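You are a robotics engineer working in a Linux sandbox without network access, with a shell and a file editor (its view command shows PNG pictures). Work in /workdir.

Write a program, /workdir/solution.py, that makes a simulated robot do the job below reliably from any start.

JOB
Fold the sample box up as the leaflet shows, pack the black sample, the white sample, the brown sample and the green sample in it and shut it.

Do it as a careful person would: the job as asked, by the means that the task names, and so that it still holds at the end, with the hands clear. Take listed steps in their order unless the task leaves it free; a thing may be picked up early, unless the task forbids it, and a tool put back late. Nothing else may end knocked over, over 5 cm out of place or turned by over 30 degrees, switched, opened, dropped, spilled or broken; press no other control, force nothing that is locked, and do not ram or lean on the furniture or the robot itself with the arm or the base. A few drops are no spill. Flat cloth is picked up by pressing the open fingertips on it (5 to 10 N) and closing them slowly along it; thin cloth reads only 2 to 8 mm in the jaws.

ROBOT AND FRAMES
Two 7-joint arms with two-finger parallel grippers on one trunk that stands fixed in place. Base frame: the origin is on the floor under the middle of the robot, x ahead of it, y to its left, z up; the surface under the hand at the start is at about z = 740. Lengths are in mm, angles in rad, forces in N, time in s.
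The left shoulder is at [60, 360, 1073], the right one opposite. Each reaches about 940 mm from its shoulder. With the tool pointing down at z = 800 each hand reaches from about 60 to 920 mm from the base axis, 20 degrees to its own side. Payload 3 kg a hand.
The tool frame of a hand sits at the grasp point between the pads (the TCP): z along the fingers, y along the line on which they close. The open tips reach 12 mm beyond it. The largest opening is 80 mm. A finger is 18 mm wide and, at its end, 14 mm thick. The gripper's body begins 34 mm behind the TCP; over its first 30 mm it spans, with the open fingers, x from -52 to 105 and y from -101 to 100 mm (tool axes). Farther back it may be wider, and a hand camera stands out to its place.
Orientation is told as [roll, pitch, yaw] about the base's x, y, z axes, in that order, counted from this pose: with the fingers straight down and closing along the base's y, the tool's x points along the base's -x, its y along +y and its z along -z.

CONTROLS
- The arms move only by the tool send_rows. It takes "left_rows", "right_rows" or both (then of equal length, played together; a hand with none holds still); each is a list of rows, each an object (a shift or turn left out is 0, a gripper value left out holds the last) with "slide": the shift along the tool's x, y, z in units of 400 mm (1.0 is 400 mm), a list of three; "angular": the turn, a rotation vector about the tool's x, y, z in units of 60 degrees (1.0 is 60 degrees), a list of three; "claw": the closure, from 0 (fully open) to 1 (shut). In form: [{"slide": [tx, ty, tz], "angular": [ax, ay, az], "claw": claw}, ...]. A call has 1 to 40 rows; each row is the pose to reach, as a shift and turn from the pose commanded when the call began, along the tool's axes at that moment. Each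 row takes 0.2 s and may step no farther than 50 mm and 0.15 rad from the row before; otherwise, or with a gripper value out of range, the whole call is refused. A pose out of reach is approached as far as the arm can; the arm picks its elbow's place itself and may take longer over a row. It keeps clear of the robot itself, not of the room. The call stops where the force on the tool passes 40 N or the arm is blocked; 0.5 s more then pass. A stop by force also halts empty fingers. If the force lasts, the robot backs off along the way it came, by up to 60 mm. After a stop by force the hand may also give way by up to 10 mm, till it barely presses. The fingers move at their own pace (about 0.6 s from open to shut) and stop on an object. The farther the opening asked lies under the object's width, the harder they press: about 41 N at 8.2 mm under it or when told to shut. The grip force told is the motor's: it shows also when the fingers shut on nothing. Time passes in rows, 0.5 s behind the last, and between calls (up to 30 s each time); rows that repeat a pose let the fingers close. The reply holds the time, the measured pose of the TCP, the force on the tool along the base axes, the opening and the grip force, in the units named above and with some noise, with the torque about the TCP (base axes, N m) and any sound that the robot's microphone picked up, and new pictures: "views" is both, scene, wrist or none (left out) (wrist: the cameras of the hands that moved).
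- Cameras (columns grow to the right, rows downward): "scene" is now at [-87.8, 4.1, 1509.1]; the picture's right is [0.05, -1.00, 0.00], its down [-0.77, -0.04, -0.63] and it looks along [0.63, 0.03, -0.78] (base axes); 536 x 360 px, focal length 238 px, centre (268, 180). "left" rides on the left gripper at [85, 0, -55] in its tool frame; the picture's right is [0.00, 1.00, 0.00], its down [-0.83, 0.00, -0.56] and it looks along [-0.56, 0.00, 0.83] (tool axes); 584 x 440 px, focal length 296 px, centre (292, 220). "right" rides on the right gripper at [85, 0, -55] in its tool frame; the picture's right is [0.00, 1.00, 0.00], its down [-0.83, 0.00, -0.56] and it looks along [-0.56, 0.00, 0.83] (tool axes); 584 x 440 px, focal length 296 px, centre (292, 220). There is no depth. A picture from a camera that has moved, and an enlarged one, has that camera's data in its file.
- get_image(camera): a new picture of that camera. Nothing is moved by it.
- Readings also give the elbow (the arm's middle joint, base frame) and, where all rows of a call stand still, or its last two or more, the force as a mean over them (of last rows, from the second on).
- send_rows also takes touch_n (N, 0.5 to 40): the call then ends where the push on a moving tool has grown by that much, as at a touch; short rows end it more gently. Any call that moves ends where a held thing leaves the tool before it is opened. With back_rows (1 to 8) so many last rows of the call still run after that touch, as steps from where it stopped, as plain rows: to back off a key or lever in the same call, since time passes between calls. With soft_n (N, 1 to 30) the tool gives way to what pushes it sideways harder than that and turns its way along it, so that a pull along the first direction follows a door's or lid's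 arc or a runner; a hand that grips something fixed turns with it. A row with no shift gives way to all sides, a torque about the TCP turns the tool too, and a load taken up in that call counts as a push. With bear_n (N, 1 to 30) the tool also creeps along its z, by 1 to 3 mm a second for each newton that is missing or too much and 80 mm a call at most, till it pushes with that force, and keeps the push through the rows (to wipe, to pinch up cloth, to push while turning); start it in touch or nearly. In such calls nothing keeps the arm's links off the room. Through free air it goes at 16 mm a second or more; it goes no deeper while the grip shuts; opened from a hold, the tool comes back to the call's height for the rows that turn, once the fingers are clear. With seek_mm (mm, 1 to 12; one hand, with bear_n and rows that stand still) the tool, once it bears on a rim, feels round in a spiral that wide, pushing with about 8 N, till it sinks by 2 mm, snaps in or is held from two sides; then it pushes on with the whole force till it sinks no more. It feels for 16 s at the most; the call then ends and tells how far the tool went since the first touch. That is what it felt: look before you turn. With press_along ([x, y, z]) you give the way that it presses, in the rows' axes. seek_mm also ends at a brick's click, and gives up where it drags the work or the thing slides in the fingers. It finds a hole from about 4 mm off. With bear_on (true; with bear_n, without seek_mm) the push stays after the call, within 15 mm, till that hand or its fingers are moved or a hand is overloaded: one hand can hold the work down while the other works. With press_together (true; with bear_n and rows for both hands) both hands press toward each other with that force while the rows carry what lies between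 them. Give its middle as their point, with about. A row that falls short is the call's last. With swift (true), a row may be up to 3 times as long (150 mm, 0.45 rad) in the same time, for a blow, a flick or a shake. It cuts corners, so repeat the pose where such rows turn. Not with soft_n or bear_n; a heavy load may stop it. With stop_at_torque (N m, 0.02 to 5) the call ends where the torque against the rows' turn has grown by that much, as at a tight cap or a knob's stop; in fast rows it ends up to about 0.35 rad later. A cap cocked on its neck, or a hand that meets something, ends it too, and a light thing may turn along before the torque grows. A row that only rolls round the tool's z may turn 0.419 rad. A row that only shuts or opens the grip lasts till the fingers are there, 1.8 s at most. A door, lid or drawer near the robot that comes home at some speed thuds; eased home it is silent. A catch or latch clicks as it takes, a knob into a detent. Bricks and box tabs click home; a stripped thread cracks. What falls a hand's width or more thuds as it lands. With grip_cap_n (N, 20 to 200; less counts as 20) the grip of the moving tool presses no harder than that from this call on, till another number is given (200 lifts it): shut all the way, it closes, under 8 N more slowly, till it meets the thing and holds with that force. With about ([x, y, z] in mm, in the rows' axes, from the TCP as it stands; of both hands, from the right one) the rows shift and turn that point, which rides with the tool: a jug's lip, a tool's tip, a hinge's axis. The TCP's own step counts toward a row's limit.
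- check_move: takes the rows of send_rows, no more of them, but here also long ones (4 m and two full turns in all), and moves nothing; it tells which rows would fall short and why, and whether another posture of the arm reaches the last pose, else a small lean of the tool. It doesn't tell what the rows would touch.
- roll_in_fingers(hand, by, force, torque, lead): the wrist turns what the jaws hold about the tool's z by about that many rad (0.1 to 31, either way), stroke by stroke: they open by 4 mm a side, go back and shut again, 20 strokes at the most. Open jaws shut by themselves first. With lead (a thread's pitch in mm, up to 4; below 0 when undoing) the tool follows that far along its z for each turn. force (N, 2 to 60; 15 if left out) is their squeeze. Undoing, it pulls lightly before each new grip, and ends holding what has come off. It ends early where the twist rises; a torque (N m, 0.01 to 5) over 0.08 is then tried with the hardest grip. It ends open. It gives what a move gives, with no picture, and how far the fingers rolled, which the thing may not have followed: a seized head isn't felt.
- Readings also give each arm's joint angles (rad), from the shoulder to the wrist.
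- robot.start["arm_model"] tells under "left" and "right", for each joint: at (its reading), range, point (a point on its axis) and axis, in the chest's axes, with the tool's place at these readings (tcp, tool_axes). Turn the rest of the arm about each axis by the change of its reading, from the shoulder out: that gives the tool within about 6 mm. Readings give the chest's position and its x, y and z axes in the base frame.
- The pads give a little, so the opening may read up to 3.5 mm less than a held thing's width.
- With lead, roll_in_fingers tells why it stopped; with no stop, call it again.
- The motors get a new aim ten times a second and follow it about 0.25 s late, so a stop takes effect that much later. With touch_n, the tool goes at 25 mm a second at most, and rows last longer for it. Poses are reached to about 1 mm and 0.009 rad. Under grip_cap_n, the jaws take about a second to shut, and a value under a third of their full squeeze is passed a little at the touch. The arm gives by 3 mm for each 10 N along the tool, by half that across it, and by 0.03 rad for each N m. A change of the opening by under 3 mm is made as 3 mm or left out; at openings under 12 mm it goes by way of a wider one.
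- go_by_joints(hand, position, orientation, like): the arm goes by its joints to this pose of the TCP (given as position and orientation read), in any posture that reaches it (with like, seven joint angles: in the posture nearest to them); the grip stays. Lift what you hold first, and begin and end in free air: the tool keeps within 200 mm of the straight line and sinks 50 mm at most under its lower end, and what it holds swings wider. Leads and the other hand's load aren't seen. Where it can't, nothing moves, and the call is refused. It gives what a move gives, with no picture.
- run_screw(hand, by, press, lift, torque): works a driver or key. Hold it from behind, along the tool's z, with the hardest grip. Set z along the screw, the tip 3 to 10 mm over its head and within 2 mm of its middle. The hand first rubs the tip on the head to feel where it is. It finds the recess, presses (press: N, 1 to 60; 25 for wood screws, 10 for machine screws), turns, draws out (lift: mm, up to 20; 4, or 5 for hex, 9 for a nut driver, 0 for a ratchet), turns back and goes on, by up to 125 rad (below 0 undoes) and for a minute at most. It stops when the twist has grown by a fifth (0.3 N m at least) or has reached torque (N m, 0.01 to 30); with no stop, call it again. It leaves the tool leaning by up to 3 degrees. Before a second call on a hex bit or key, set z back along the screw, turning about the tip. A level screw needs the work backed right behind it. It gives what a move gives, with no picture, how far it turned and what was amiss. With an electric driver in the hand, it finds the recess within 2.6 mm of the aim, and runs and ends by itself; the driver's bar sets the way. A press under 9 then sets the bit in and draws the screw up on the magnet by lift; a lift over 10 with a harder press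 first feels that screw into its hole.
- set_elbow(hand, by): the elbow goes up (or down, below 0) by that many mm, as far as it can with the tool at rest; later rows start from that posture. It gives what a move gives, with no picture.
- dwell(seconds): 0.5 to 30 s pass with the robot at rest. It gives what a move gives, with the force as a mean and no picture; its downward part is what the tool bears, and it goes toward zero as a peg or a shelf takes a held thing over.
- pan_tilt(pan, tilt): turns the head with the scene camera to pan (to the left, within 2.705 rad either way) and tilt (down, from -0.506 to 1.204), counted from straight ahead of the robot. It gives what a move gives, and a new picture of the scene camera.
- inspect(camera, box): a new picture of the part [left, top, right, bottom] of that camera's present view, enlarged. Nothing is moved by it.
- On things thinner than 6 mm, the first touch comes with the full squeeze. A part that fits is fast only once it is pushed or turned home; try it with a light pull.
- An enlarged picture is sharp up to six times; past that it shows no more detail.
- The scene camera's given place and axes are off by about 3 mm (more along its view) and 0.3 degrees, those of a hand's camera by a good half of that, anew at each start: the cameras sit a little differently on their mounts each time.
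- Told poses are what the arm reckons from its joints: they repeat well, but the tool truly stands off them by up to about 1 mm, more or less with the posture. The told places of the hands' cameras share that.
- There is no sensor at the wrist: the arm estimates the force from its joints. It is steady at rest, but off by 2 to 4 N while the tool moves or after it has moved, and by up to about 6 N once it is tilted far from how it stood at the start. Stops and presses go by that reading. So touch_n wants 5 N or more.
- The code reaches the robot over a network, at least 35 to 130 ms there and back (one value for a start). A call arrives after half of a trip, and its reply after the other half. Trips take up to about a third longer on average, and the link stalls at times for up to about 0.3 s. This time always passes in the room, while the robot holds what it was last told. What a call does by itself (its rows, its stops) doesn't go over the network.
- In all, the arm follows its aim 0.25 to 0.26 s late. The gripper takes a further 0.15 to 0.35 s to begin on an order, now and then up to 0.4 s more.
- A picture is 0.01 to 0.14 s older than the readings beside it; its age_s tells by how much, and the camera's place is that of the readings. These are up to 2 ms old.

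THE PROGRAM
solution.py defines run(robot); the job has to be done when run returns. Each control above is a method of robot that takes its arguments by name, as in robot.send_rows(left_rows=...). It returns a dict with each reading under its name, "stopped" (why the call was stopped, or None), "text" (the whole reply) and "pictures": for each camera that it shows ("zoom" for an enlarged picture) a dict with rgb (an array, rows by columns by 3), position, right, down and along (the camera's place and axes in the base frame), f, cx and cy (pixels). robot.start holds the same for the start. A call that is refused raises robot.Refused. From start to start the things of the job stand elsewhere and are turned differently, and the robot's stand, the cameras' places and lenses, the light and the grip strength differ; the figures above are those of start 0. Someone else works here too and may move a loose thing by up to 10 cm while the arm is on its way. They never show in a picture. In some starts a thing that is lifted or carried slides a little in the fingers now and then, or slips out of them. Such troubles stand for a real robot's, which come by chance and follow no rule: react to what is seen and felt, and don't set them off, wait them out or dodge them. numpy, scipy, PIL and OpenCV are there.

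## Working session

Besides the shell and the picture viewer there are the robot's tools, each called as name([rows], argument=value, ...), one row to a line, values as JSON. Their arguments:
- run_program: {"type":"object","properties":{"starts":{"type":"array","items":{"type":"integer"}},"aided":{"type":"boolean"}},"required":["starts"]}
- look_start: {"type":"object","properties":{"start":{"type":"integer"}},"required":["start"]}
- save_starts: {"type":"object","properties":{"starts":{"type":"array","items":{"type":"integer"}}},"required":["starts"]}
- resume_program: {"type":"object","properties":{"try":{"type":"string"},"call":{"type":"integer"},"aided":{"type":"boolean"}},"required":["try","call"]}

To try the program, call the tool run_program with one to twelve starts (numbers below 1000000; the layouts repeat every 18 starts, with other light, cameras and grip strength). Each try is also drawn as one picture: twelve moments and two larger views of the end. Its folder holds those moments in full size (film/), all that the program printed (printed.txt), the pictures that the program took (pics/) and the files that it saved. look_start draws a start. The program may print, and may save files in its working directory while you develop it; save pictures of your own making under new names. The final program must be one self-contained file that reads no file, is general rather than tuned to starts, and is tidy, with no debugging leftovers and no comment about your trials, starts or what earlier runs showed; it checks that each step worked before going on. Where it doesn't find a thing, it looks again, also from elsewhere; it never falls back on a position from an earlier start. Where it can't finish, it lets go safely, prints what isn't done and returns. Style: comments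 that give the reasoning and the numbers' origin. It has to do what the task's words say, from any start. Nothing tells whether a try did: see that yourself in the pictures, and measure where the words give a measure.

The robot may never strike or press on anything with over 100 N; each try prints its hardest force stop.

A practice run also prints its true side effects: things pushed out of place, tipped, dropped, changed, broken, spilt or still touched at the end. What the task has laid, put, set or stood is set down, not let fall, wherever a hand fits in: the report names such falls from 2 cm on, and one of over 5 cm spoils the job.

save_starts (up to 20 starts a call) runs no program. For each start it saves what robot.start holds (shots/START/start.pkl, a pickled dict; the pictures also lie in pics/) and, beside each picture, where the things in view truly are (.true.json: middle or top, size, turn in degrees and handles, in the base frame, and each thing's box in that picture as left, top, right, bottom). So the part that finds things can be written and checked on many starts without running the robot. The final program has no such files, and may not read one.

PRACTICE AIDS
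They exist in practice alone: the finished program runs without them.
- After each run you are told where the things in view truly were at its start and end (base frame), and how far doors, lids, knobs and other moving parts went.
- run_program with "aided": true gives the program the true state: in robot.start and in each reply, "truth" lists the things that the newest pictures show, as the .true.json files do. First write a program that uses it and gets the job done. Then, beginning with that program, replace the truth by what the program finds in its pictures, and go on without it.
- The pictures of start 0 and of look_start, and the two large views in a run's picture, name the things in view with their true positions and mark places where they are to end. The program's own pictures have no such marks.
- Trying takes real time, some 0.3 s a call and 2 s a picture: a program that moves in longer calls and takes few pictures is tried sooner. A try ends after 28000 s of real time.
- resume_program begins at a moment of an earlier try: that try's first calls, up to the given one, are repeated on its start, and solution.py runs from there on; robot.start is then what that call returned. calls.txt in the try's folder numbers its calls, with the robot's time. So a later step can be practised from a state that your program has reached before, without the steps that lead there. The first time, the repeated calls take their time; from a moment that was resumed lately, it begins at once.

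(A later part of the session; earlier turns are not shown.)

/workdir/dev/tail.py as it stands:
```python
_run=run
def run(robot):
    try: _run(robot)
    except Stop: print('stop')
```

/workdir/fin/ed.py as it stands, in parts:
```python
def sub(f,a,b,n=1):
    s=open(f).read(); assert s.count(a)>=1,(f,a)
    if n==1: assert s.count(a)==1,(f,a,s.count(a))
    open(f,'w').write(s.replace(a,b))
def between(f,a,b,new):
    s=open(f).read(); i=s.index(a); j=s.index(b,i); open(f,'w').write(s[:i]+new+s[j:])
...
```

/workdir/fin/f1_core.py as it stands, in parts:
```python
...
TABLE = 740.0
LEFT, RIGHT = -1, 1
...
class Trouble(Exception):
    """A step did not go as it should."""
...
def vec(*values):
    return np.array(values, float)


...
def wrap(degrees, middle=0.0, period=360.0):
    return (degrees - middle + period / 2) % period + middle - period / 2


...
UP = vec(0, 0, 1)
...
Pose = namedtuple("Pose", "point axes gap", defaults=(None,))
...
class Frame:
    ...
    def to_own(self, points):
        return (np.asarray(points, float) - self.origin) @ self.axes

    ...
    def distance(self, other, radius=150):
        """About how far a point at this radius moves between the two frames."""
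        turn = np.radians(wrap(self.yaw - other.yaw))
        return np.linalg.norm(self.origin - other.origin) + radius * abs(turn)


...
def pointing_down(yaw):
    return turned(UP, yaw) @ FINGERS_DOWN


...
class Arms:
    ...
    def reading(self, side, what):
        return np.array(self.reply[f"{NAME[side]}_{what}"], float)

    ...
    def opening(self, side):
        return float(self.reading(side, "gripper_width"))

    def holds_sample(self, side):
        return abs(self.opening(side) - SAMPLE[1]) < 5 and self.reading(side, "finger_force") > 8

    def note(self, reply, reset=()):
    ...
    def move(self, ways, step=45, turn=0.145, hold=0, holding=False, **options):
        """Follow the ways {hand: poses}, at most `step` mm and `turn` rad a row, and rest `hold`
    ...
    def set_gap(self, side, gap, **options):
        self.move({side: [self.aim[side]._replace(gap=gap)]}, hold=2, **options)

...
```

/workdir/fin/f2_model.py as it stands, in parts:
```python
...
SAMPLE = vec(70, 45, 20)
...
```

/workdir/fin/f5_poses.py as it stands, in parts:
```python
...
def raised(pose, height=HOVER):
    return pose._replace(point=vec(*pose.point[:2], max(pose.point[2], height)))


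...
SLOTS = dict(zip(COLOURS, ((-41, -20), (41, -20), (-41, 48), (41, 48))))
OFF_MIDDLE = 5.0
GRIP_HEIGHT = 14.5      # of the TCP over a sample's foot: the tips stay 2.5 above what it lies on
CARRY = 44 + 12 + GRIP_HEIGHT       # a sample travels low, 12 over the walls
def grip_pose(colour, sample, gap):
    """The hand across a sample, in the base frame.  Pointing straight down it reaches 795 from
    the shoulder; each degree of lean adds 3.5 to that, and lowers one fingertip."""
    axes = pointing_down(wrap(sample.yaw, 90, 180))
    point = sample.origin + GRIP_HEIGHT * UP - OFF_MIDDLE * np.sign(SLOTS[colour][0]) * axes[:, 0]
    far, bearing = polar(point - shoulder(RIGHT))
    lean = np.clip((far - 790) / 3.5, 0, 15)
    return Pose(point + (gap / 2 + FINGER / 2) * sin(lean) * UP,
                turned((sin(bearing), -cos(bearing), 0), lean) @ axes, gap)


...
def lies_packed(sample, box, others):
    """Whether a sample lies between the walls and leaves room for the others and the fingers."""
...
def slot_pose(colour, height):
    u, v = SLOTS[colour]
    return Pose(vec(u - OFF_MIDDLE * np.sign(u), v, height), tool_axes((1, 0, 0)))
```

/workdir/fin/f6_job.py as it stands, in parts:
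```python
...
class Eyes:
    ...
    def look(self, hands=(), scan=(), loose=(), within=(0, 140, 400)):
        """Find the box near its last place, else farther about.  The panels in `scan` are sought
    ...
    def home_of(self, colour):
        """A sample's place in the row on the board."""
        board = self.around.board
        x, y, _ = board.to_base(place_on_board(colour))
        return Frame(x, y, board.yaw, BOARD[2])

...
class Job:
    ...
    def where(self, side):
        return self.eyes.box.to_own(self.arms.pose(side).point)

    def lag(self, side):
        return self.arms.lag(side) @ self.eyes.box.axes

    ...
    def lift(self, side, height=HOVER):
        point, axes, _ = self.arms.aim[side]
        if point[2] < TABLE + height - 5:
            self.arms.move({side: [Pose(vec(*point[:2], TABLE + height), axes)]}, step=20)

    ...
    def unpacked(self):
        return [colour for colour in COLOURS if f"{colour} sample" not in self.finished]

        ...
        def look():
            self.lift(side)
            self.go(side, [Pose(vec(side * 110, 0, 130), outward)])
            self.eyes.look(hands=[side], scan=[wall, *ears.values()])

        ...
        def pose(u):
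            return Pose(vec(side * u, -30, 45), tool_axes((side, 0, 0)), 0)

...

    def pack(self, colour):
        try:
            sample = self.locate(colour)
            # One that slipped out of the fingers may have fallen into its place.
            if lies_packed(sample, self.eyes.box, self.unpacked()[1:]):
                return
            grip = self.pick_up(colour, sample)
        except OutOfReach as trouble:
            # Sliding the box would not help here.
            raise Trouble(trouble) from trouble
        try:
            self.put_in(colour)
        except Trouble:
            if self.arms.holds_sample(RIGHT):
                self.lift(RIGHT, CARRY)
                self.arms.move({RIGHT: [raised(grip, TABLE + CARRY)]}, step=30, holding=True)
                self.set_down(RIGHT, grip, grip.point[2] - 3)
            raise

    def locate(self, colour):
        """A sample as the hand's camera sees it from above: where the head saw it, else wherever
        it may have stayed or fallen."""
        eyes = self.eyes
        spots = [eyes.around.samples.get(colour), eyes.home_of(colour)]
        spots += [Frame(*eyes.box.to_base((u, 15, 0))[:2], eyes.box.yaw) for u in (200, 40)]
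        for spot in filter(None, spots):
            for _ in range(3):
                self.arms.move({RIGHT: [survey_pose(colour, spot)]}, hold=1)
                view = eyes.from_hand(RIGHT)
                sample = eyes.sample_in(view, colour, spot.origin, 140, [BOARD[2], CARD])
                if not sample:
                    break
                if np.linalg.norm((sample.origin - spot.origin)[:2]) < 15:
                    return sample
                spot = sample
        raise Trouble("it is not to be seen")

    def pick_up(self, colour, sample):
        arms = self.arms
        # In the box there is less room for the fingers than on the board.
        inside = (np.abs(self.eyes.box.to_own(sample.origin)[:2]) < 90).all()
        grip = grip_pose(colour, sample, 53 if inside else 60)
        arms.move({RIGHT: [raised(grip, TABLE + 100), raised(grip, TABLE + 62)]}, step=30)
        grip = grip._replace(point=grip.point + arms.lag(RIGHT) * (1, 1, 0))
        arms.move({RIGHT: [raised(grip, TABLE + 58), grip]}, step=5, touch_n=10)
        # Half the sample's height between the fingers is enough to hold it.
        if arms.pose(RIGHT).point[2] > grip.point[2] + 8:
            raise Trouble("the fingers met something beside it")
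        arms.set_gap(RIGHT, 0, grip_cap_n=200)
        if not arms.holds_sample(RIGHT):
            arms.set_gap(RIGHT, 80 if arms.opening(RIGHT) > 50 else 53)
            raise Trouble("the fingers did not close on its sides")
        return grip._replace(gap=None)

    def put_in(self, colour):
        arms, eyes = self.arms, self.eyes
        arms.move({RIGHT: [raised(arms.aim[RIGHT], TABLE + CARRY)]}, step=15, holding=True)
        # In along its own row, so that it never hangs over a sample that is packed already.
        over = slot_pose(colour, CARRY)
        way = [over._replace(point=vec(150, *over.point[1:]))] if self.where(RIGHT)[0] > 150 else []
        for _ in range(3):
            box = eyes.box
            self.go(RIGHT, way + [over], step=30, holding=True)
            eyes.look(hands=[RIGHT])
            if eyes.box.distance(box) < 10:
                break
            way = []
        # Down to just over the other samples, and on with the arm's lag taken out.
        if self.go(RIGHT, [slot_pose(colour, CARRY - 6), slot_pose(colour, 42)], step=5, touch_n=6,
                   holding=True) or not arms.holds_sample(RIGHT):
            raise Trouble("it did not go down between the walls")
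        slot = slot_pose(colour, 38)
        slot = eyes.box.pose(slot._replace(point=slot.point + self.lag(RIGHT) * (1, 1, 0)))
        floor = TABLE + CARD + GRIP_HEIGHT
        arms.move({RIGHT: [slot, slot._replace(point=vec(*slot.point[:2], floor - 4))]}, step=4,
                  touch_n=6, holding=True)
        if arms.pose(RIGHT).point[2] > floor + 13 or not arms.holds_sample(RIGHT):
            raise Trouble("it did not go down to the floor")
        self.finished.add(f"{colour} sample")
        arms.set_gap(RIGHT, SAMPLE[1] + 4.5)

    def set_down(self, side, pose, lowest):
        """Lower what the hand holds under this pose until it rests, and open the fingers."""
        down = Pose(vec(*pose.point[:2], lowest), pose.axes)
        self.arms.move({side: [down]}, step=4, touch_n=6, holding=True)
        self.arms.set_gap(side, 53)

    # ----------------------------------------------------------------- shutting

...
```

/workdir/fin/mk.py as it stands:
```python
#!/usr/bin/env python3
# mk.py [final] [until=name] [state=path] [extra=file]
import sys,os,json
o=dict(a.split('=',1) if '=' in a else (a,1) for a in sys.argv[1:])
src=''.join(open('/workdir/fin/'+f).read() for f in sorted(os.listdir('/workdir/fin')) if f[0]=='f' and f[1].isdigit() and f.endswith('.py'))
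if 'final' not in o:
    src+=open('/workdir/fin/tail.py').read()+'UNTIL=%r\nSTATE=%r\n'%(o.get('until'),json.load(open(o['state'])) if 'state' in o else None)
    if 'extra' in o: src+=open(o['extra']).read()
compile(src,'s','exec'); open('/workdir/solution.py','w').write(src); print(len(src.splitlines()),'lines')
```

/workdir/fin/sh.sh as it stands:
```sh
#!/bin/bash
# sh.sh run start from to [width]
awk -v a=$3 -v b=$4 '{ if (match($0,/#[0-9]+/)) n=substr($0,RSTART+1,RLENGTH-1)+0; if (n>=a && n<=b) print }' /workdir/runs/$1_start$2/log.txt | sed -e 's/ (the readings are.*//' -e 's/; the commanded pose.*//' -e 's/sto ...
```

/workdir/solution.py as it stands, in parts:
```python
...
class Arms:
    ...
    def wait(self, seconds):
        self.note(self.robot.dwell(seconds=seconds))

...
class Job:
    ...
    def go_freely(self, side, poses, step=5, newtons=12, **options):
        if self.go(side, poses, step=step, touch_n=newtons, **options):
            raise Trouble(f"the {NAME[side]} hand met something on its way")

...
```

```bash
cd /workdir/fin; cp f5_poses.py old/f5_b103.py; cp f6_job.py old/f6_b103.py; cp f1_core.py old/f1_b103.py; cat > /tmp/e.py <<'E'
import sys; sys.path.insert(0,'/workdir/fin')
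from ed import *
sub(C,'''        return abs(self.opening(side) - SAMPLE[1]) < 5 and self.reading(side, "finger_force") > 8
''','''        return (np.abs(SAMPLE[:2] - self.opening(side)).min() < 5
                and self.reading(side, "finger_force") > 8)
''')
sub(O,'''    """The hand across a sample, in the base frame.  Pointing straight down it reaches 795 from
    the shoulder; each degree of lean adds 3.5 to that, and lowers one fingertip."""
    axes = pointing_down(wrap(sample.yaw, 90, 180))
    point = sample.origin + GRIP_HEIGHT * UP - OFF_MIDDLE * np.sign(SLOTS[colour][0]) * axes[:, 0]
''','''    """The hand across a sample, or along it if the gap allows, in the base frame.  Pointing
    straight down it reaches 795 from the shoulder; each degree of lean adds 3.5 to that, and
    lowers one fingertip."""
    point = sample.origin + GRIP_HEIGHT * UP
    if gap > SAMPLE[0]:
        axes = pointing_down(wrap(sample.yaw + 90, 45, 180))
    else:
        axes = pointing_down(wrap(sample.yaw, 90, 180))
        point -= OFF_MIDDLE * np.sign(SLOTS[colour][0]) * axes[:, 0]
''')
between(J,'    def pack(self, colour):','    def locate(self, colour):','''    def pack(self, colour):
        try:
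            grip = self.fetch(colour)
        except OutOfReach as trouble:
            # Sliding the box would not help here.
            raise Trouble(trouble) from trouble
        try:
            if grip:
                self.put_in(colour)
        except Trouble:
            if self.arms.holds_sample(RIGHT):
                self.lay_back(grip)
            raise

    def fetch(self, colour):
        """Take a sample by its long sides and return that grip.  One that slipped or was moved
        may lie too close to a wall or to another for that; it is first taken by its ends and laid
        back on the board.  Returns None if it can only be left lying in the box."""
        eyes = self.eyes
        for by_ends in (False, True, False):
            sample = self.locate(colour)
            # In the box there is less room for the fingers than on the board.
            inside = (np.abs(eyes.box.to_own(sample.origin)[:2]) < 90).all()
            grip = grip_pose(colour, sample, 80 if by_ends else 53 if inside else 60)
            if self.take(grip):
                if not by_ends:
                    return grip
                eyes.around.samples[colour] = eyes.home_of(colour)
                self.lay_back(grip_pose(colour, eyes.home_of(colour), 80))
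            self.lift(RIGHT)
        if not lies_packed(sample, eyes.box, self.unpacked()[1:]):
            raise Trouble("there is no room for the fingers beside it")

''')
between(J,'    def pick_up(self, colour, sample):','        # Down to just over the other samples','''    def take(self, grip):
        """Lower the open fingers around a sample and shut them, unless they meet something."""
        arms = self.arms
        arms.move({RIGHT: [raised(grip, TABLE + 100), raised(grip, TABLE + 62)]}, step=30)
        grip = grip._replace(point=grip.point + arms.lag(RIGHT) * (1, 1, 0))
        arms.move({RIGHT: [raised(grip, TABLE + 58), grip]}, step=5, touch_n=10)
        # Half the sample's height between the fingers is enough to hold it.
        if arms.pose(RIGHT).point[2] > grip.point[2] + 8:
            return False
        arms.set_gap(RIGHT, 0, grip_cap_n=200)
        if not arms.holds_sample(RIGHT):
            arms.set_gap(RIGHT, min(max(arms.opening(RIGHT) + 8, 53), 80))
            raise Trouble("the fingers did not close on its sides")
        return True

    def put_in(self, colour):
        arms, eyes = self.arms, self.eyes
        point, axes, _ = raised(arms.aim[RIGHT], TABLE + CARRY)
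        arms.move({RIGHT: [Pose(point, axes)]}, step=15, holding=True)
        over, way = slot_pose(colour, CARRY), []
        if self.where(RIGHT)[0] > 150:
            # Sideways out of the row on the board, and into the box along its own row: so it
            # never hangs over another sample.
            gate = eyes.box.pose(over._replace(point=vec(150, *over.point[1:])))
            along = axes[:, 0] * (1, 1, 0)
            way = [Pose(point + along * np.clip((gate.point - point) @ along, -75, 75), axes), gate]
        for _ in range(3):
            box = eyes.box
            arms.move({RIGHT: way + [box.pose(over)]}, step=30, holding=True)
            eyes.look(hands=[RIGHT])
            if eyes.box.distance(box) < 10:
                break
            way = []
''')
sub(J,'''    def set_down(self, side, pose, lowest):
''','''    def lay_back(self, grip):
        self.lift(RIGHT, CARRY)
        self.arms.move({RIGHT: [raised(grip._replace(gap=None), TABLE + CARRY)]}, step=30,
                       holding=True)
        self.set_down(RIGHT, grip, grip.point[2] - 3)

    def set_down(self, side, pose, lowest):
''')
sub(J,'''        self.arms.set_gap(side, 53)

    # ----------------------------------------------------------------- shutting''','''        self.arms.set_gap(side, min(self.arms.opening(side) + 9, 80))

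    # ----------------------------------------------------------------- shutting''')
E
python3 /tmp/e.py; cat ed.py; sed -n 776,900p f6_job.py | grep -n "def " ; ./mk.py state=/workdir/runs/101_start75/state_379.json; sed -n 120,175p tail.py
```

```text
def sub(f,a,b,n=1):
    s=open(f).read(); assert s.count(a)>=1,(f,a)
    if n==1: assert s.count(a)==1,(f,a,s.count(a))
    open(f,'w').write(s.replace(a,b))
def between(f,a,b,new):
    s=open(f).read(); i=s.index(a); j=s.index(b,i); open(f,'w').write(s[:i]+new+s[j:])
C,M,V,P,O,J='f1_core.py f2_model.py f3_vision.py f4_plan.py f5_poses.py f6_job.py'.split()
3:    def pack_step(self, colour):
8:    def pack(self, colour):
22:    def fetch(self, colour):
41:    def locate(self, colour):
59:    def take(self, grip):
74:    def put_in(self, colour):
106:    def lay_back(self, grip):
112:    def set_down(self, side, pose, lowest):
120:    def shut_step(self):
2157 lines
    A.edge,A.leaflet,A.board=(Frame(*d[k]) for k in('edge','leaflet','board')); A.samples={k:Frame(*v) for k,v in d['samples'].items()}
    job.elbows={int(k):np.array(v) for k,v in d['elbows'].items()}
    E.turn_head(*d['head'])
def run(robot):
    P=Proxy(robot,STATE['n'] if STATE else 0); job=Job(P); P.job=job; instrument(job,P); t0=time.time()
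    th=job.eyes.turn_head
    def th2(*a): P.head=a; th(*a)
    job.eyes.turn_head=th2
    try:
        if STATE: restore(job,STATE)
        else: job.get_ready()
        CUSTOM(job,P)
    except SystemExit: pass
    except Trouble as e:
        L('PRINT stopped',e); job.let_go(); job.park()
    except Exception:
        L(traceback.format_exc()); print(traceback.format_exc()[-400:])
    L('END #%d t=%.0f real=%.0f'%(P.n,P.t,time.time()-t0),sorted(job.finished))
def CUSTOM(job,P): job.do()
```

resume_program(try="101_start75", call=379, aided=true)

```text
start 75: the program ran to its end; ended at 853 s after 122 calls; force stops 0; side effects: none; picture: runs/104_start75/film.png
truly, at the start (base frame, mm): sample box middle [504.0, 85.0, 741.0], turned -96.0 degrees; sample middle [681.0, -192.0, 762.0], turned 82.0 degrees; sample box inside top [505.0, 85.0, 743.0], turned -96.0 degrees; sample middle [605.0, -178.0, 762.0], turned 75.0 degrees; sample middle [528.0, -163.0, 762.0], turned 77.0 degrees; sample middle [452.0, -148.0, 762.0], turned 84.0 degrees; sample board middle [567.0, -170.0, 746.0], turned 79.0 degrees; sample box left back ear middle [618.0, 197.0, 741.0], turned to 0.0 degrees (shut 90.0, open 0.0); sample box left side middle [516.0, 208.0, 741.0], turned to 0.0 degrees (shut 90.0, open 0.0); sample box left lid wing middle [718.0, 178.0, 741.0], turned to 0.0 degrees (shut 90.0, open 0.0); sample box back wall middle [606.0, 75.0, 741.0], turned to -0.0 degrees (shut 90.0, open 0.0); sample box left front ear middle [411.0, 218.0, 741.0], turned to -0.0 degrees (shut 90.0, open 0.0); sample box right back ear middle [594.0, -47.0, 741.0], turned to 0.0 degrees (shut 90.0, open 0.0); sample box right side middle [492.0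, -38.0, 741.0], turned to 0.0 degrees (shut 90.0, open 0.0); sample box lid middle [704.0, 65.0, 741.0], turned to 0.0 degrees (shut 90.0, open 0.0); box leaflet middle [728.0, 483.0, 873.0], turned -81.0 degrees
truly, at the end (base frame, mm): sample box inside top [459.0, 19.0, 743.0], turned -79.0 degrees; box leaflet middle [728.0, 483.0, 873.0], turned -81.0 degrees
truly, parts that move: sample box left back ear turns from 90 (shut) to 0 (open) degrees: 0 at the start, -21.3 to 144.5 on the way, 90 at the end; sample box left side turns from 90 (shut) to 0 (open) degrees: 0 at the start, 0 to 143.6 on the way, 89.4 at the end; sample box left lid wing turns from 90 (shut) to 0 (open) degrees: 0 at the start, -0.1 to 100.1 on the way, 87.4 at the end; sample box back wall turns from 90 (shut) to 0 (open) degrees: -0 at the start, -1 to 90.6 on the way, 90.6 at the end; sample box left front ear turns from 90 (shut) to 0 (open) degrees: -0 at the start, -21.3 to 148.9 on the way, 89.5 at the end; sample box right back ear turns from 90 (shut) to 0 (open) degrees: 0 at the start, -20.2 to 153.4 on the way, 90.1 at the end; sample box right side turns from 90 (shut) to 0 (open) degrees: 0 at the start, 0 to 143.2 on the way, 88.7 at the end; sample box lid turns from 90 (shut) to 0 (open) degrees: 0 at the start, 0 to 92 on the way, 92 at the end
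```

```bash
cd /workdir/fin; ./sh.sh 104 75 379 430 170 | grep -v "LOOK\|AROUND"; tail -3 ../runs/104_start75/log.txt | cut -c1-200
```

```text
STEP #385 t=654 black sample [right] room 19
  #386 658 12  R(204.7,164.1,99.8) F(0,-0,1) w60.1  
 SAMPLE #387 p5 black right reach 140 h12 0.84 (657,-185,-100) err(-2.3,-0.4,0.0) z12 h3 0.72 (658,-183,78) err(-0.2,1.2,-2.0) z12
  #388 660 4  R(244.5,152.2,61.5) F(-0,-2,-0) w60.1  
  #389 662 8 {touch_n: 10} R(244.3,152.8,44.4) F(1,1,1) w60.1 STOP row 6 (right hand): changed by as much as was asked
  #390 663 3  R(243.9,152.1,89.7) F(-1,-0,1) w60.1  
  #391 664 2  R(204.1,164.5,100.1) F(-1,1,1) w60.1  
 SAMPLE #392 p6 black right reach 140 h12 0.88 (657,-185,80) err(2.0,0.4,0.0) z12 h3 0.76 (658,-183,79) err(-0.2,1.2,-1.0) z12
  #393 668 13  R(238.4,153.5,61.6) F(-1,0,2) w80.0  
  #394 670 8 {touch_n: 10} R(239.5,154.5,26.1) F(-0,0,3) w80.0  
  #395 672 3 {grip_cap_n: 200} R(239.3,154.5,26.1) F(-0,-0,3) w70.1  
  #396 674 3  R(239.4,154.8,69.8) F(-0,-1,-1) w70.1  
  #397 675 1  R(244.4,170.0,69.9) F(-2,-1,0) w70.1  
  #398 678 12 {touch_n: 6} R(244.8,171.0,26.4) F(-1,1,0) w70.1 STOP row 12 (right hand): changed by as much as was asked
  #399 680 3  R(244.9,171.1,26.5) F(-1,1,2) w79.0  
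  #400 681 4  R(244.5,170.5,90.2) F(-2,0,-1) w79.0  
  #401 684 12  R(213.1,184.6,99.8) F(0,-0,-1) w60.1  
 SAMPLE #402 p7 black right reach 140 h12 0.89 (674,-189,80) err(1.0,0.4,0.0) z12 h3 0.71 (675,-187,77) err(-1.1,0.3,-3.0) z12
  #403 686 4  R(251.0,168.4,62.3) F(-1,-0,3) w60.1  
  #404 688 8 {touch_n: 10} R(250.7,168.4,26.0) F(-1,0,1) w60.1  
  #405 689 3 {grip_cap_n: 200} R(251.0,168.6,27.0) F(-1,-1,3) w45.0  
  #406 690 3  R(251.4,167.9,70.2) F(0,1,-2) w45.0  
  #407 694 16  R(-36.1,-19.5,69.3) F(0,0,-1) w45.0  
  #410 696 7 {touch_n: 6} R(-36.0,-20.4,41.2) F(-0,0,0) w45.0  
  #411 698 9 {touch_n: 6} R(-36.6,-19.2,25.5) F(-0,1,-1) w45.0 STOP row 7 (right hand): changed by as much as was asked
  #412 700 3  R(-36.5,-19.1,25.6) F(-0,1,1) w49.9  
  #413 701 4  R(-35.8,-19.4,89.9) F(-1,-0,1) w49.9  
  #414 705 16  R(556.2,-174.7,187.4) F(-1,1,2) w0.0  
  #415 706 go_by  {hand: right} L(-542.9,51.2,189.6) F(1,-1,1) w0.0 R(555.3,-171.6,189.8) F(0,0,2) w0.0  
STEP #420 t=706 white sample [right] room 19
  #421 710 12  R(191.8,118.9,98.6) F(-1,0,2) w59.8  
 SAMPLE #422 p13 white right reach 140 h12 0.99 (606,-180,76) err(1.2,0.8,0.0) z12 h3 0.68 (607,-175,77) err(-4.3,1.2,1.0) z12
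  #423 712 4  R(220.4,107.1,60.9) F(-2,1,1) w59.8  
  #424 714 8 {touch_n: 10} R(220.3,107.7,25.4) F(-1,2,2) w59.8  
  #425 716 3 {grip_cap_n: 200} R(220.5,107.6,25.4) F(-1,2,2) w45.0  
  #426 717 3  R(220.8,106.9,69.1) F(-1,3,-2) w45.0  
  #427 720 10  R(37.2,-19.9,68.5) F(-1,0,-1) w45.0  
  #430 722 7 {touch_n: 6} R(37.1,-19.8,40.1) F(-0,1,0) w45.0  
  #500 852 send_ 17  L(-542.8,50.5,190.2) F(1,-1,0) w0.0 R(553.7,-173.7,189.8) F(-0,0,0) w0.0  
  #501 853 go_by  {'hand': 'left'} L(-543.0,50.3,189.9) F(3,-1,3) w0.0 R(553.8,-173.7,189.7) F(-1,1,1) w0.0  
END #501 t=853 real=277 ['black sample', 'brown sample', 'flap', 'front wall', 'green sample', 'left ears', 'left side', 'left wing', 'lid', 'right ears', 'right side', 'right wing', 'white sample']
```

View /workdir/runs/104_start75/film.png

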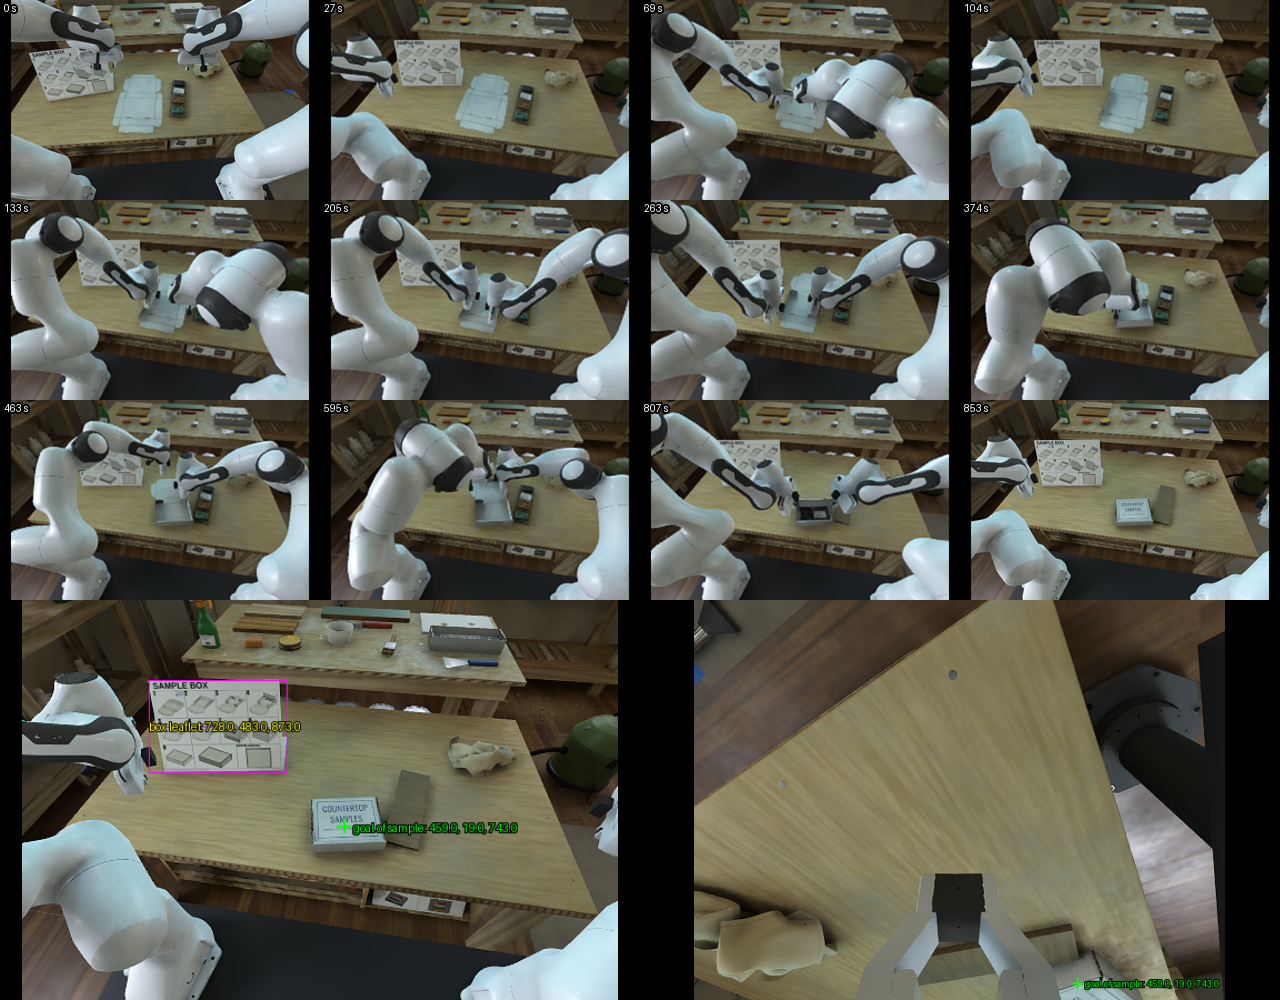

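```bash
cd /workdir/fin; grep -n "PRINT" ../runs/101_start67/log.txt ../runs/101_start70/log.txt ../runs/101_start66/log.txt ../runs/101_start72/log.txt ../runs/101_start75/log.txt | cut -c1-170 | head -12; sed -n 683,775p f6_job.py
```

```text
../runs/101_start67/log.txt:200:PRINT #227 Trouble with the front wall: the tabs did not click
../runs/101_start70/log.txt:126:PRINT #148 Trouble with the left ears: the left hand met something on its way
../runs/101_start66/log.txt:56:PRINT #69 Trouble with the right side: a hand cannot reach its place
../runs/101_start72/log.txt:173:PRINT #202 Trouble with the front wall: a hand cannot reach its place
../runs/101_start75/log.txt:156:PRINT #183 Trouble with the front wall: a hand cannot reach its place
../runs/101_start75/log.txt:324:PRINT #372 Trouble with the black sample: stopped in row 4 (right hand): the held thing left the tool; the commanded pose is now the measu
../runs/101_start75/log.txt:336:PRINT #385 Trouble with the black sample: the fingers met something beside it
../runs/101_start75/log.txt:346:PRINT #396 Trouble with the black sample: the fingers met something beside it
../runs/101_start75/log.txt:357:PRINT #408 Trouble with the black sample: the fingers met something beside it
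../runs/101_start75/log.txt:367:PRINT #419 Trouble with the black sample: the fingers met something beside it
../runs/101_start75/log.txt:368:PRINT stopped the black sample failed five times

    def roll_front(self, worker, rim):
        """Roll the front wall up and the inner wall over and down, with the open hand.  The back
        of the inner finger lifts and pushes; then the pad of the outer one stands against the
        front wall while the inner one rakes the inner wall down."""
        gap = rim.gap

        def pushing(where, lean=0):
            return wall_pose(rim, where, lean, FINGER + gap / 2, gap)

        def astride(where, lean, opening):
            return wall_pose(rim, where, lean, -opening / 2, opening)

        def push(poses, hold=0):
            # The stiffest card resists with 28 N.
            self.go_freely(worker, poses, newtons=32, hold=hold)

        def look(held, free):
            """The box creeps a few mm under each push, and the fingers must find it to 2.  The
            front wall's angles are those at which it is held now, and would rest if let go."""
            self.eyes.angles["front wall"], rim.hinge[:2] = held, hinge
            with contextlib.suppress(Trouble):
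                self.eyes.look(hands=[-worker], within=[0])
            self.eyes.angles["front wall"] = free

        hinge, begun = rim.hinge[:2].copy(), self.eyes.angles["front wall"]
        if begun:
            self.lower(worker, pushing((98, 8)))
        else:
            self.raise_strip(worker, rim)
            self.eyes.angles.update({"wall top": None, "inner wall": None})
            look(7, 7)
        # Pushed from below its raised edge, the strip buckles at the wall's top first: the finger
        # stays 5 to 10 under the arc about that crease, and then carries the bent strip over.
        way = [pushing(where) for where in ((93, 8), (87, 9), (83, 20), (76.5, 34), (69, 44),
                                            (61, 51), (52, 55.5), (42.5, 57.5))]
        way += [pushing(wall_end(wall, 72, 36), wall - 18) for wall in (26, 34, 42, 50)]
        if begun < 45:
            push(way + [pushing(wall_end(wall, 72, 35), 35) for wall in (58, 66, 73)])
            look(74, 50)
            # The outer finger comes in low, lest it land on top of a wall that lags behind.
            push([astride((20, 34), 35, gap), astride((13, 32.5), 35, 36)])
        else:
            # Rolled once before, the strip curls away under the inner finger: the outer one pushes.
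            push(way + [astride((45, 26), 35, gap), astride((10, 28), 35, gap)])
            look(74, 50)
        # The wall top's crease has to take its whole bend first, or the tabs will hang too high.
        # For that the finger presses within about 20 of it, and the wall stays a little short of
        # upright: pressed against the ears it would swing them in, under the inner wall.
        push([astride((7.5, 30.5), 35, 32), astride((5, 26), 35, 32)])
        push([astride((3, 21.5), 30, 32)], 1)
        push([astride((2.5, 21.5), 20, 37)], 1)
        push([astride((2.5, 21.5), 0, 37)])
        # The hand moves before the jaws close, or the outer one would shove the box.
        for opening, z in ((33, 16.8), (29, 13.5), (25, 12.2)):
            pose = astride((3, z), 0, opening)
            push([pose._replace(gap=None), pose], 2)

    def lock_front(self, worker, rim, guard):
        """Squeeze the two walls together till the tabs click into the floor.  The tabs drag on
        the floor, so the hand rocks to walk them along, and the other hand only keeps the floor
        from lifting."""
        floor = self.where(-worker)[2]
        self.arms.ease_off()
        self.go(-worker, [guard._replace(point=vec(*guard.point[:2], floor + 2))], step=4)
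        clicks = self.arms.clicks

        def rock(lean):
            opening = self.arms.opening(worker)
            opening = max(opening - 2, 10) if opening > 12 else opening
            self.go(worker, [wall_pose(rim, (2, 12), lean, -opening / 2, 0)], turn=0.04,
                    grip_cap_n=200)

        for _ in range(8):
            for lean in (4, 8, 4, 0):
                rock(lean)
            # The walls may have left the jaws, or the inner one may lie across them.
            if not 2 * CARD < self.arms.opening(worker) < 26:
                break
            if self.arms.opening(worker) < 12:
                for lean in (-4, -8, -4, 0):
                    rock(lean)
            if self.arms.clicks - clicks >= 2:
                break
        opening = self.arms.opening(worker)
        self.go(worker, [wall_pose(rim, (2, 12), 0, -opening / 2, opening + 21)], hold=3)
        self.lift(worker, 110)
        if self.arms.clicks == clicks:
            raise Trouble("the tabs did not click")
        self.eyes.angles.update({"front wall": 90, "wall top": 80, "inner wall": 99,
                                 "left front ear": 90, "right front ear": 90})
        self.eyes.look(hands=[worker], loose=["left side", "right side", "front wall"])
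```

```bash
cd /workdir/fin; ./mk.py final; python3 lint.py; awk 'length>100{print FILENAME": "FNR}' ../solution.py; ./sh.sh 101 67 186 275 150 | grep -v "AROUND" | cut -c1-170
```

```text
2017 lines
unused run
undefined set()
  #186 346 4 {touch_n: 32} R(24.0,-69.0,28.1) F(-0,2,3) w29.7 pin27  
  #187 348 4 {touch_n: 32} R(24.3,-70.3,25.6) F(-1,2,2) w26.2 pin27  
  #188 350 4  L(-58.7,37.5,25.4) F(1,-1,-2) w0.0  
  #189 351 3  L(-57.4,42.4,17.3) F(1,-1,-2) w0.0  
  #190 352 2 {grip_cap_n: 200} R(24.1,-72.1,25.7) F(1,-1,2) w21.0  
  #191 353 2 {grip_cap_n: 200} R(24.0,-75.4,26.4) F(1,-0,3) w20.3  
  #192 354 2 {grip_cap_n: 200} R(23.8,-74.7,26.6) F(1,1,6) w20.3  
  #193 355 2 {grip_cap_n: 200} R(23.7,-74.1,26.9) F(1,-2,8) w20.6  
  #194 356 2 {grip_cap_n: 200} R(23.7,-74.5,26.9) F(1,-2,9) w19.9  
  #195 357 2 {grip_cap_n: 200} R(23.8,-75.9,27.6) F(-0,1,6) w19.6  
  #196 358 2 {grip_cap_n: 200} R(23.7,-74.8,28.0) F(1,-1,8) w19.6  
  #197 359 2 {grip_cap_n: 200} R(23.6,-74.3,28.4) F(2,-3,10) w19.9  
  #198 360 2 {grip_cap_n: 200} R(23.7,-74.6,28.1) F(0,-1,8) w19.6  
  #199 361 2 {grip_cap_n: 200} R(23.8,-76.0,27.9) F(-0,1,6) w19.2  
  #200 362 2 {grip_cap_n: 200} R(23.9,-75.1,28.2) F(1,-1,8) w19.2  
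  #201 363 2 {grip_cap_n: 200} R(23.7,-74.6,28.3) F(2,-3,10) w19.9  
  #202 364 2 {grip_cap_n: 200} R(23.7,-74.9,28.0) F(1,-4,10) w19.2  
  #203 365 2 {grip_cap_n: 200} R(23.6,-76.3,27.8) F(-1,-1,4) w18.9  
  #204 366 2 {grip_cap_n: 200} R(23.3,-75.5,28.0) F(-1,-1,7) w18.5  
  #205 367 2 {grip_cap_n: 200} R(23.3,-75.0,28.4) F(1,-2,10) w19.2  
  #206 368 2 {grip_cap_n: 200} R(23.2,-75.8,28.5) F(2,-3,11) w17.1  
  #207 369 2 {grip_cap_n: 200} R(23.9,-77.1,28.1) F(-1,2,7) w16.1  
  #208 370 2 {grip_cap_n: 200} R(23.6,-76.1,28.3) F(-1,0,8) w16.4  
  #209 371 2 {grip_cap_n: 200} R(23.6,-75.7,27.9) F(0,-1,7) w16.8  
  #210 372 2 {grip_cap_n: 200} R(23.5,-76.5,27.4) F(0,-2,8) w15.4  
  #211 373 2 {grip_cap_n: 200} R(23.7,-77.9,27.4) F(-1,2,6) w15.0  
  #212 374 2 {grip_cap_n: 200} R(23.6,-77.1,27.3) F(-1,1,8) w15.0  
  #213 375 2 {grip_cap_n: 200} R(23.4,-76.5,26.9) F(-0,-1,9) w15.4  
  #214 376 2 {grip_cap_n: 200} R(23.8,-77.7,26.7) F(-1,-1,6) w14.3  
  #215 377 2 {grip_cap_n: 200} R(24.0,-79.0,26.2) F(-1,-0,3) w14.3  
  #216 378 2 {grip_cap_n: 200} R(23.8,-78.2,25.9) F(-1,-2,6) w14.3  
  #217 379 2 {grip_cap_n: 200} R(23.7,-77.2,25.8) F(-0,-2,7) w14.7  
  #218 380 2 {grip_cap_n: 200} R(23.8,-78.4,25.5) F(1,-2,6) w12.2  
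  #219 381 2 {grip_cap_n: 200} R(24.1,-79.9,25.8) F(-2,2,4) w11.2  
  #220 382 2 {grip_cap_n: 200} R(23.9,-79.4,25.6) F(-1,0,3) w10.5  
  #221 383 2 {grip_cap_n: 200} R(23.5,-78.5,25.2) F(-0,-2,2) w10.1  
  #222 384 2 {grip_cap_n: 200} R(23.5,-78.3,25.0) F(-1,-1,2) w9.8  
  #223 385 2 {grip_cap_n: 200} R(24.0,-77.4,24.6) F(-1,-0,2) w10.8  
  #224 386 2 {grip_cap_n: 200} R(24.1,-77.7,24.4) F(0,-1,3) w9.8  
  #225 387 2 {grip_cap_n: 200} R(24.7,-79.2,24.2) F(-0,-0,0) w9.4  
  #226 388 4  R(23.6,-79.1,24.3) F(-1,0,-0) w30.4  
  #227 390 5  R(24.9,-79.0,110.3) F(-0,-1,1) w30.4  
PRINT #227 Trouble with the front wall: the tabs did not click
  #228 392 6  L(-57.6,41.8,130.4) F(2,-1,-1) w0.0  
  #229 393 3  R(24.4,-79.0,110.0) F(-0,-1,1) w51.4  
  #230 394 1  R(23.5,-79.3,130.5) F(-0,-1,1) w51.4  
  #231 399 20  L(-508.6,-78.4,190.4) F(2,-2,-0) w0.0 R(608.7,-134.3,189.3) F(-1,-1,1) w0.0  
 LOOK #234 p56 share (0.65,0.63) (501.5,57.4,-88.0) err (-0.5,1.4,-0.0) fw 50/74, wt nan/58, iw nan/10, ls 82/88, lfe 84/86, lbe 88/87, rs 84/84, rfe 
STEP #237 t=399 front wall [right, left] room 18
  #238 406 21  L(-56.5,42.8,90.4) F(1,-2,-1) w0.0 R(24.4,-213.5,89.8) F(-0,-1,0) w39.9  
 LOOK #245 p65 share (0.62,0.10) (503.1,53.3,-86.8) err (1.1,-2.7,1.2) fw 50/90, wt nan/76, iw nan/102, ls 82/88, lfe 84/90, lbe 88/87, rs 84/88, rfe 
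  #246 408 2  L(-57.7,42.1,62.6) F(2,-1,-0) w0.0  
  #247 410 9 {touch_n: 12} L(-57.7,42.5,20.1) F(3,1,2) w0.0  
  #248 412 6  L(-58.0,42.7,15.4) F(2,-1,7) w0.0  
  #249 414 7 {bear_n: 28, bear_on: True} L(-57.8,42.8,15.2) F(-3,-6,27) w0.0  
  #250 416 2  R(23.5,-214.3,62.5) F(-0,-0,-1) w39.9 pin27  
  #251 418 9 {touch_n: 12} R(23.8,-214.2,19.8) F(-0,-0,-0) w39.9 pin25  
  #252 427 40 {touch_n: 32} R(23.6,-90.9,49.2) F(-1,0,-1) w39.9 pin29  
  #253 428 2 {touch_n: 32} R(23.5,-82.7,49.5) F(-1,-1,-0) w39.9 pin28  
 LOOK #255 p67 share (0.92) (503.7,53.2,-87.3) err (0.7,-2.8,0.7) fw 74/90, wt nan/78, iw nan/101, ls 82/88, lfe 84/90, lbe 88/87, rs 84/88, rfe 93/90
  #256 429 3 {touch_n: 32} R(23.7,-80.2,45.7) F(-2,-0,0) w31.8 pin28  
  #257 430 3 {touch_n: 32} R(23.4,-77.6,40.4) F(-1,-1,1) w31.8 pin29  
  #258 432 3 {touch_n: 32} R(23.5,-71.4,38.8) F(-0,-0,-0) w37.1 pin28  
  #259 433 3 {touch_n: 32} R(23.4,-66.6,32.8) F(1,1,1) w37.1 pin29  
  #260 435 5 {touch_n: 32} R(24.0,-68.5,28.5) F(-0,1,0) w32.9 pin28  
  #261 437 4 {touch_n: 32} R(24.1,-70.3,25.3) F(0,1,0) w29.0 pin28  
  #262 439 4 {touch_n: 32} R(24.2,-73.3,23.8) F(0,1,0) w24.8 pin28  
  #263 440 4  L(-58.4,41.3,26.5) F(2,-0,-2) w0.0  
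  #264 441 3  L(-57.3,42.3,16.9) F(1,-1,2) w0.0  
  #265 442 2 {grip_cap_n: 200} R(23.9,-73.6,23.9) F(0,1,1) w9.8  
  #266 443 2 {grip_cap_n: 200} R(23.8,-79.0,23.7) F(-2,5,-0) w10.8  
  #267 444 2 {grip_cap_n: 200} R(24.0,-79.0,23.4) F(-1,2,-0) w9.8  heard: click, click
  #268 445 2 {grip_cap_n: 200} R(24.0,-78.7,23.4) F(-1,-1,0) w9.4  
  #269 446 2 {grip_cap_n: 200} R(23.8,-77.7,23.4) F(-1,-1,2) w9.8  
  #270 447 2 {grip_cap_n: 200} R(23.5,-77.3,23.0) F(-0,-1,3) w10.8  
  #271 448 2 {grip_cap_n: 200} R(23.8,-77.8,23.3) F(0,0,2) w9.8  
  #272 449 2 {grip_cap_n: 200} R(24.0,-79.1,22.8) F(-0,1,0) w9.4  
  #273 451 4  R(23.9,-79.2,22.8) F(-0,1,0) w30.4  
  #274 452 5  R(24.3,-79.3,109.2) F(-1,0,-0) w30.4  
```

```bash
cd /workdir/fin; ./sh.sh 101 70 132 156 200; sed -n 588,682p f6_job.py
```

```text
  #132 243 18  L(-129.4,132.0,88.2) F(-0,-1,-0) w0.0 R(79.6,8.4,89.7) F(0,1,0) w0.0  
 LOOK #135 p43 share (0.93) (428.2,18.6,-91.9) err (1.2,-0.4,0.1) ls 85/85, lfe -8/-8, lbe -9/-8, rs 84/84, rfe 86/86, rbe 91/89
  #136 245 2  R(79.5,8.5,61.7) F(1,0,1) w0.0  
  #137 248 9 {touch_n: 12} R(79.3,8.2,19.7) F(0,1,3) w0.0  
  #138 249 6  R(79.4,8.1,15.2) F(2,0,8) w0.0  
  #139 251 7 {bear_n: 28, bear_on: True} R(79.3,8.2,15.1) F(6,-4,28) w0.0  
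  #140 252 2  L(-129.2,131.4,60.8) F(-1,1,1) w0.0 pin28  
  #141 254 5 {touch_n: 12} L(-129.1,131.4,36.9) F(-1,-1,0) w0.0 pin28  
  #142 259 13 {touch_n: 12} L(-80.5,67.8,35.8) F(1,1,-1) w0.0 pin27  
  #143 268 dwell  {seconds: 8} L(-80.5,68.1,35.8) F(1,1,-1) w0.0 R(78.6,8.7,15.1) F(4,-3,27) w0.0  
  #144 269 6  L(-76.5,115.5,36.7) F(-2,-0,-2) w0.0 pin28  
  #145 270 2  L(-76.4,115.5,67.8) F(-1,1,-1) w0.0 pin26  
  #146 273 10  L(-129.3,-129.2,59.7) F(-1,-1,1) w0.0 pin28  
  #147 275 5 {touch_n: 12} L(-129.0,-129.1,36.0) F(0,0,0) w0.0 pin27  
  #148 280 13 {touch_n: 12} L(-65.4,-86.4,35.9) F(1,-0,0) w0.0 pin28 STOP row 11 (left hand): changed by as much as was asked
PRINT #148 Trouble with the left ears: the left hand met something on its way
  #149 281 5  L(-65.3,-86.3,130.0) F(-0,1,-2) w0.0 pin26  
  #150 282 4  R(79.5,8.2,28.0) F(0,0,0) w0.0  
  #151 284 6  R(79.6,7.7,129.8) F(1,1,-1) w0.0  
  #152 289 17  L(-539.3,-44.3,190.4) F(-0,1,-1) w0.0 R(578.0,-8.9,191.4) F(1,1,-0) w0.0  
  #153 290 go_by  {hand: left} L(-540.0,-46.3,189.4) F(0,1,-0) w0.0 R(577.9,-7.9,191.0) F(1,1,-0) w0.0  
 LOOK #154 p44 share (0.95) (428.5,19.5,-91.7) err (0.5,-0.5,0.3) ls 78/85, lfe 54/-8, lbe 90/-8, rs 84/84, rfe 86/86, rbe 91/89
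 AROUND p46 leaflet (744,408,-81) (741,409,-82) board (551,-240,-102) edge (243,100,0) samples bl(437,-221,80) wh(513,-235,74) br(590,-251,-103) gr(666,-264,86) (2,1,1,2)
        wall = f"{NAME[side]} side"
        ears = {1: f"{NAME[side]} back ear", -1: f"{NAME[side]} front ear"}
        pin = pin_pose(-side * 80, 10, (-side, 0, 0))
        outward = tool_axes((side, 0, 0))

        def look():
            self.lift(side)
            self.go(side, [Pose(vec(side * 110, 0, 130), outward)])
            self.eyes.look(hands=[side], scan=[wall, *ears.values()])

        def work():
            self.come({side: ear_pose(side, 1, -22), -side: pin})
            self.pin(-side, pin)
            peaks = dict.fromkeys(ears, 156)
            for _ in range(3):
                # An ear under 81 degrees would stop the wall that rises behind it.
                lacking = [end for end in ears if self.eyes.angles[ears[end]] < 82]
                for end in lacking:
                    self.bend_ear(side, end, min(self.eyes.angles[ears[end]], -8) - 14, peaks[end])
                    self.eyes.angles[ears[end]] = 88
                    peaks[end] += 5
                if lacking:
                    look()
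                if self.eyes.angles[wall] < 81:
                    self.right_up(side)
                    look()
                if min(self.eyes.angles[name] for name in (wall, *ears.values())) >= 81:
                    return
            if min(self.eyes.angles[name] for name in (wall, *ears.values())) < 75:
                raise Trouble("they do not stay in")

        poses = [ear_pose(side, end, angle) for end in ears for angle in (-22, 80, 160)]
        poses.append(Pose(vec(side * 135, -30, 45), outward))
        return Step(f"{NAME[side]} ears", work, {side: poses, -side: [pin]},
                    [tuple(pin.point), (side * 100, 0, 0)], [wall, *ears.values()])

    def bend_ear(self, side, end, start, peak):
        self.lower(side, ear_pose(side, end, start))
        way = [ear_pose(side, end, angle) for angle in np.linspace(start, peak, 13)]
        self.go_freely(side, way, step=15)
        self.arms.wait(8)
        self.go(side, [ear_pose(side, end, angle) for angle in np.linspace(peak, 60, 5)], step=15)

    def right_up(self, side):
        """Bending the ears drags their side outward; push it back a little past upright."""
        def pose(u):
            return Pose(vec(side * u, -30, 45), tool_axes((side, 0, 0)), 0)

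        self.lower(side, pose(135))
        self.go(side, [pose(120), pose(108.5), pose(108.5), pose(122)], step=5)

    # ----------------------------------------------------------------- the double front wall

    def front_step(self, worker):
        # The fingers stay between the two tabs, which begin at 38.
        rim = Rim((worker * 24, -81.5), (0, -1), 90.8, (worker, 0, 0), 40)
        away = vec(-worker * sin(35), cos(35), 0)
        pin = pin_pose(-worker * 58, 42, away)
        # Once it need not press any more, the other hand leans away to let the wrist pass.
        guard = pin._replace(axes=tool_axes(away, -sin(7) * away - cos(7) * UP))

        def work():
            self.come({worker: rim.at(rim.length + 7, 8), -worker: pin})
            self.pin(-worker, pin)
            self.roll_front(worker, rim)
            self.lock_front(worker, rim, guard)

        poses = [rim.at(rim.length + 10, 1), rim.at(rim.length - 20, 1), rim.at(55, 48),
                 wall_pose(rim, (2.5, 26), 35, -20, 40), wall_pose(rim, (2.2, 21.5), 0, -18, 37),
                 wall_pose(rim, (2, 12), -8, -5, 10)]
        # The pinning arm passes the working one only with the box turned toward it.
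        return Step("front wall", work, {worker: poses, -worker: [pin] * 5 + [guard]},
                    [(worker * 24, -150, 0)], yaws=(-92, -60) if worker == RIGHT else (-120, -88))

    def raise_strip(self, side, rim):
        """Lift the strip of the three front panels by friction on its cut edge, as for a single
        panel.  As long as the edge rides on the finger, the jaws read a little narrower."""
        slack = self.arms.opening(side)
        for newtons in (9, 11, 13):
            seated = self.seat(side, rim, newtons)
            if not seated:
                # The edge is off the table already.
                return self.go(side, [rim.at(98, 4), rim.at(98, 8)], step=8)
            reach, height = seated

            def on_arc(angle, radius):
                return rim.at(*(radius * ray(angle) + (0, height - 0.7)))

            self.go_freely(side, [on_arc(angle, reach) for angle in range(3, 37, 3)], newtons=32)
            carried = self.arms.opening(side) < slack - 0.15
            self.go(side, [on_arc(angle, 87.6) for angle in (28, 20, 14)]
                    + [rim.at(98, 15), rim.at(98, 8)], step=8)
            if carried:
                return
        raise Trouble("its edge slips off the finger")
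```

```bash
cd /workdir/fin; cat > /tmp/e.py <<'E'
import sys; sys.path.insert(0,'/workdir/fin')
from ed import *
sub(J,'''        for _ in range(8):
            for lean in (4, 8, 4, 0):''','''        for _ in range(12):
            for lean in (4, 8, 4, 0):''')
sub(J,'''        self.go_freely(side, way, step=15)
        self.arms.wait(8)''','''        self.go_freely(side, way, step=15, newtons=17)
        self.arms.wait(8)''')
E
python3 /tmp/e.py; ./mk.py final; python3 lint.py; tail -30 ../solution.py; cp ../solution.py old/final_v1.py
```

```text
2017 lines
unused run
undefined set()

    def check_lid(self):
        """The finger has felt the lid down.  It has stayed so if its print does not move.  The
        arm may hide the print from the head, so the hand's camera is asked too."""
        eyes = self.eyes
        held = [eyes.lid_print(view, 92) for view in eyes.box_views(eyes.box, [LEFT])]
        self.lift(LEFT, 130)
        self.arms.wait(5)
        views = eyes.box_views(eyes.box, [LEFT])

        def agreement(lid):
            return np.vdot(held, [eyes.lid_print(view, lid) for view in views])

        if max(range(94, 60, -1), key=agreement) < 86:
            raise Trouble("it does not stay shut")


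def run(robot):
    job = Job(robot)
    try:
        job.get_ready()
        job.do()
    except (Trouble, robot.Refused) as trouble:
        left = [name for name in ALL_STEPS if name not in job.finished]
        print(f"Stopped: {trouble}.  Not done: {', '.join(left)}.")
        try:
            job.let_go()
            job.park()
        except (Trouble, robot.Refused) as further:
            print("The hands could not be parked:", further)
```

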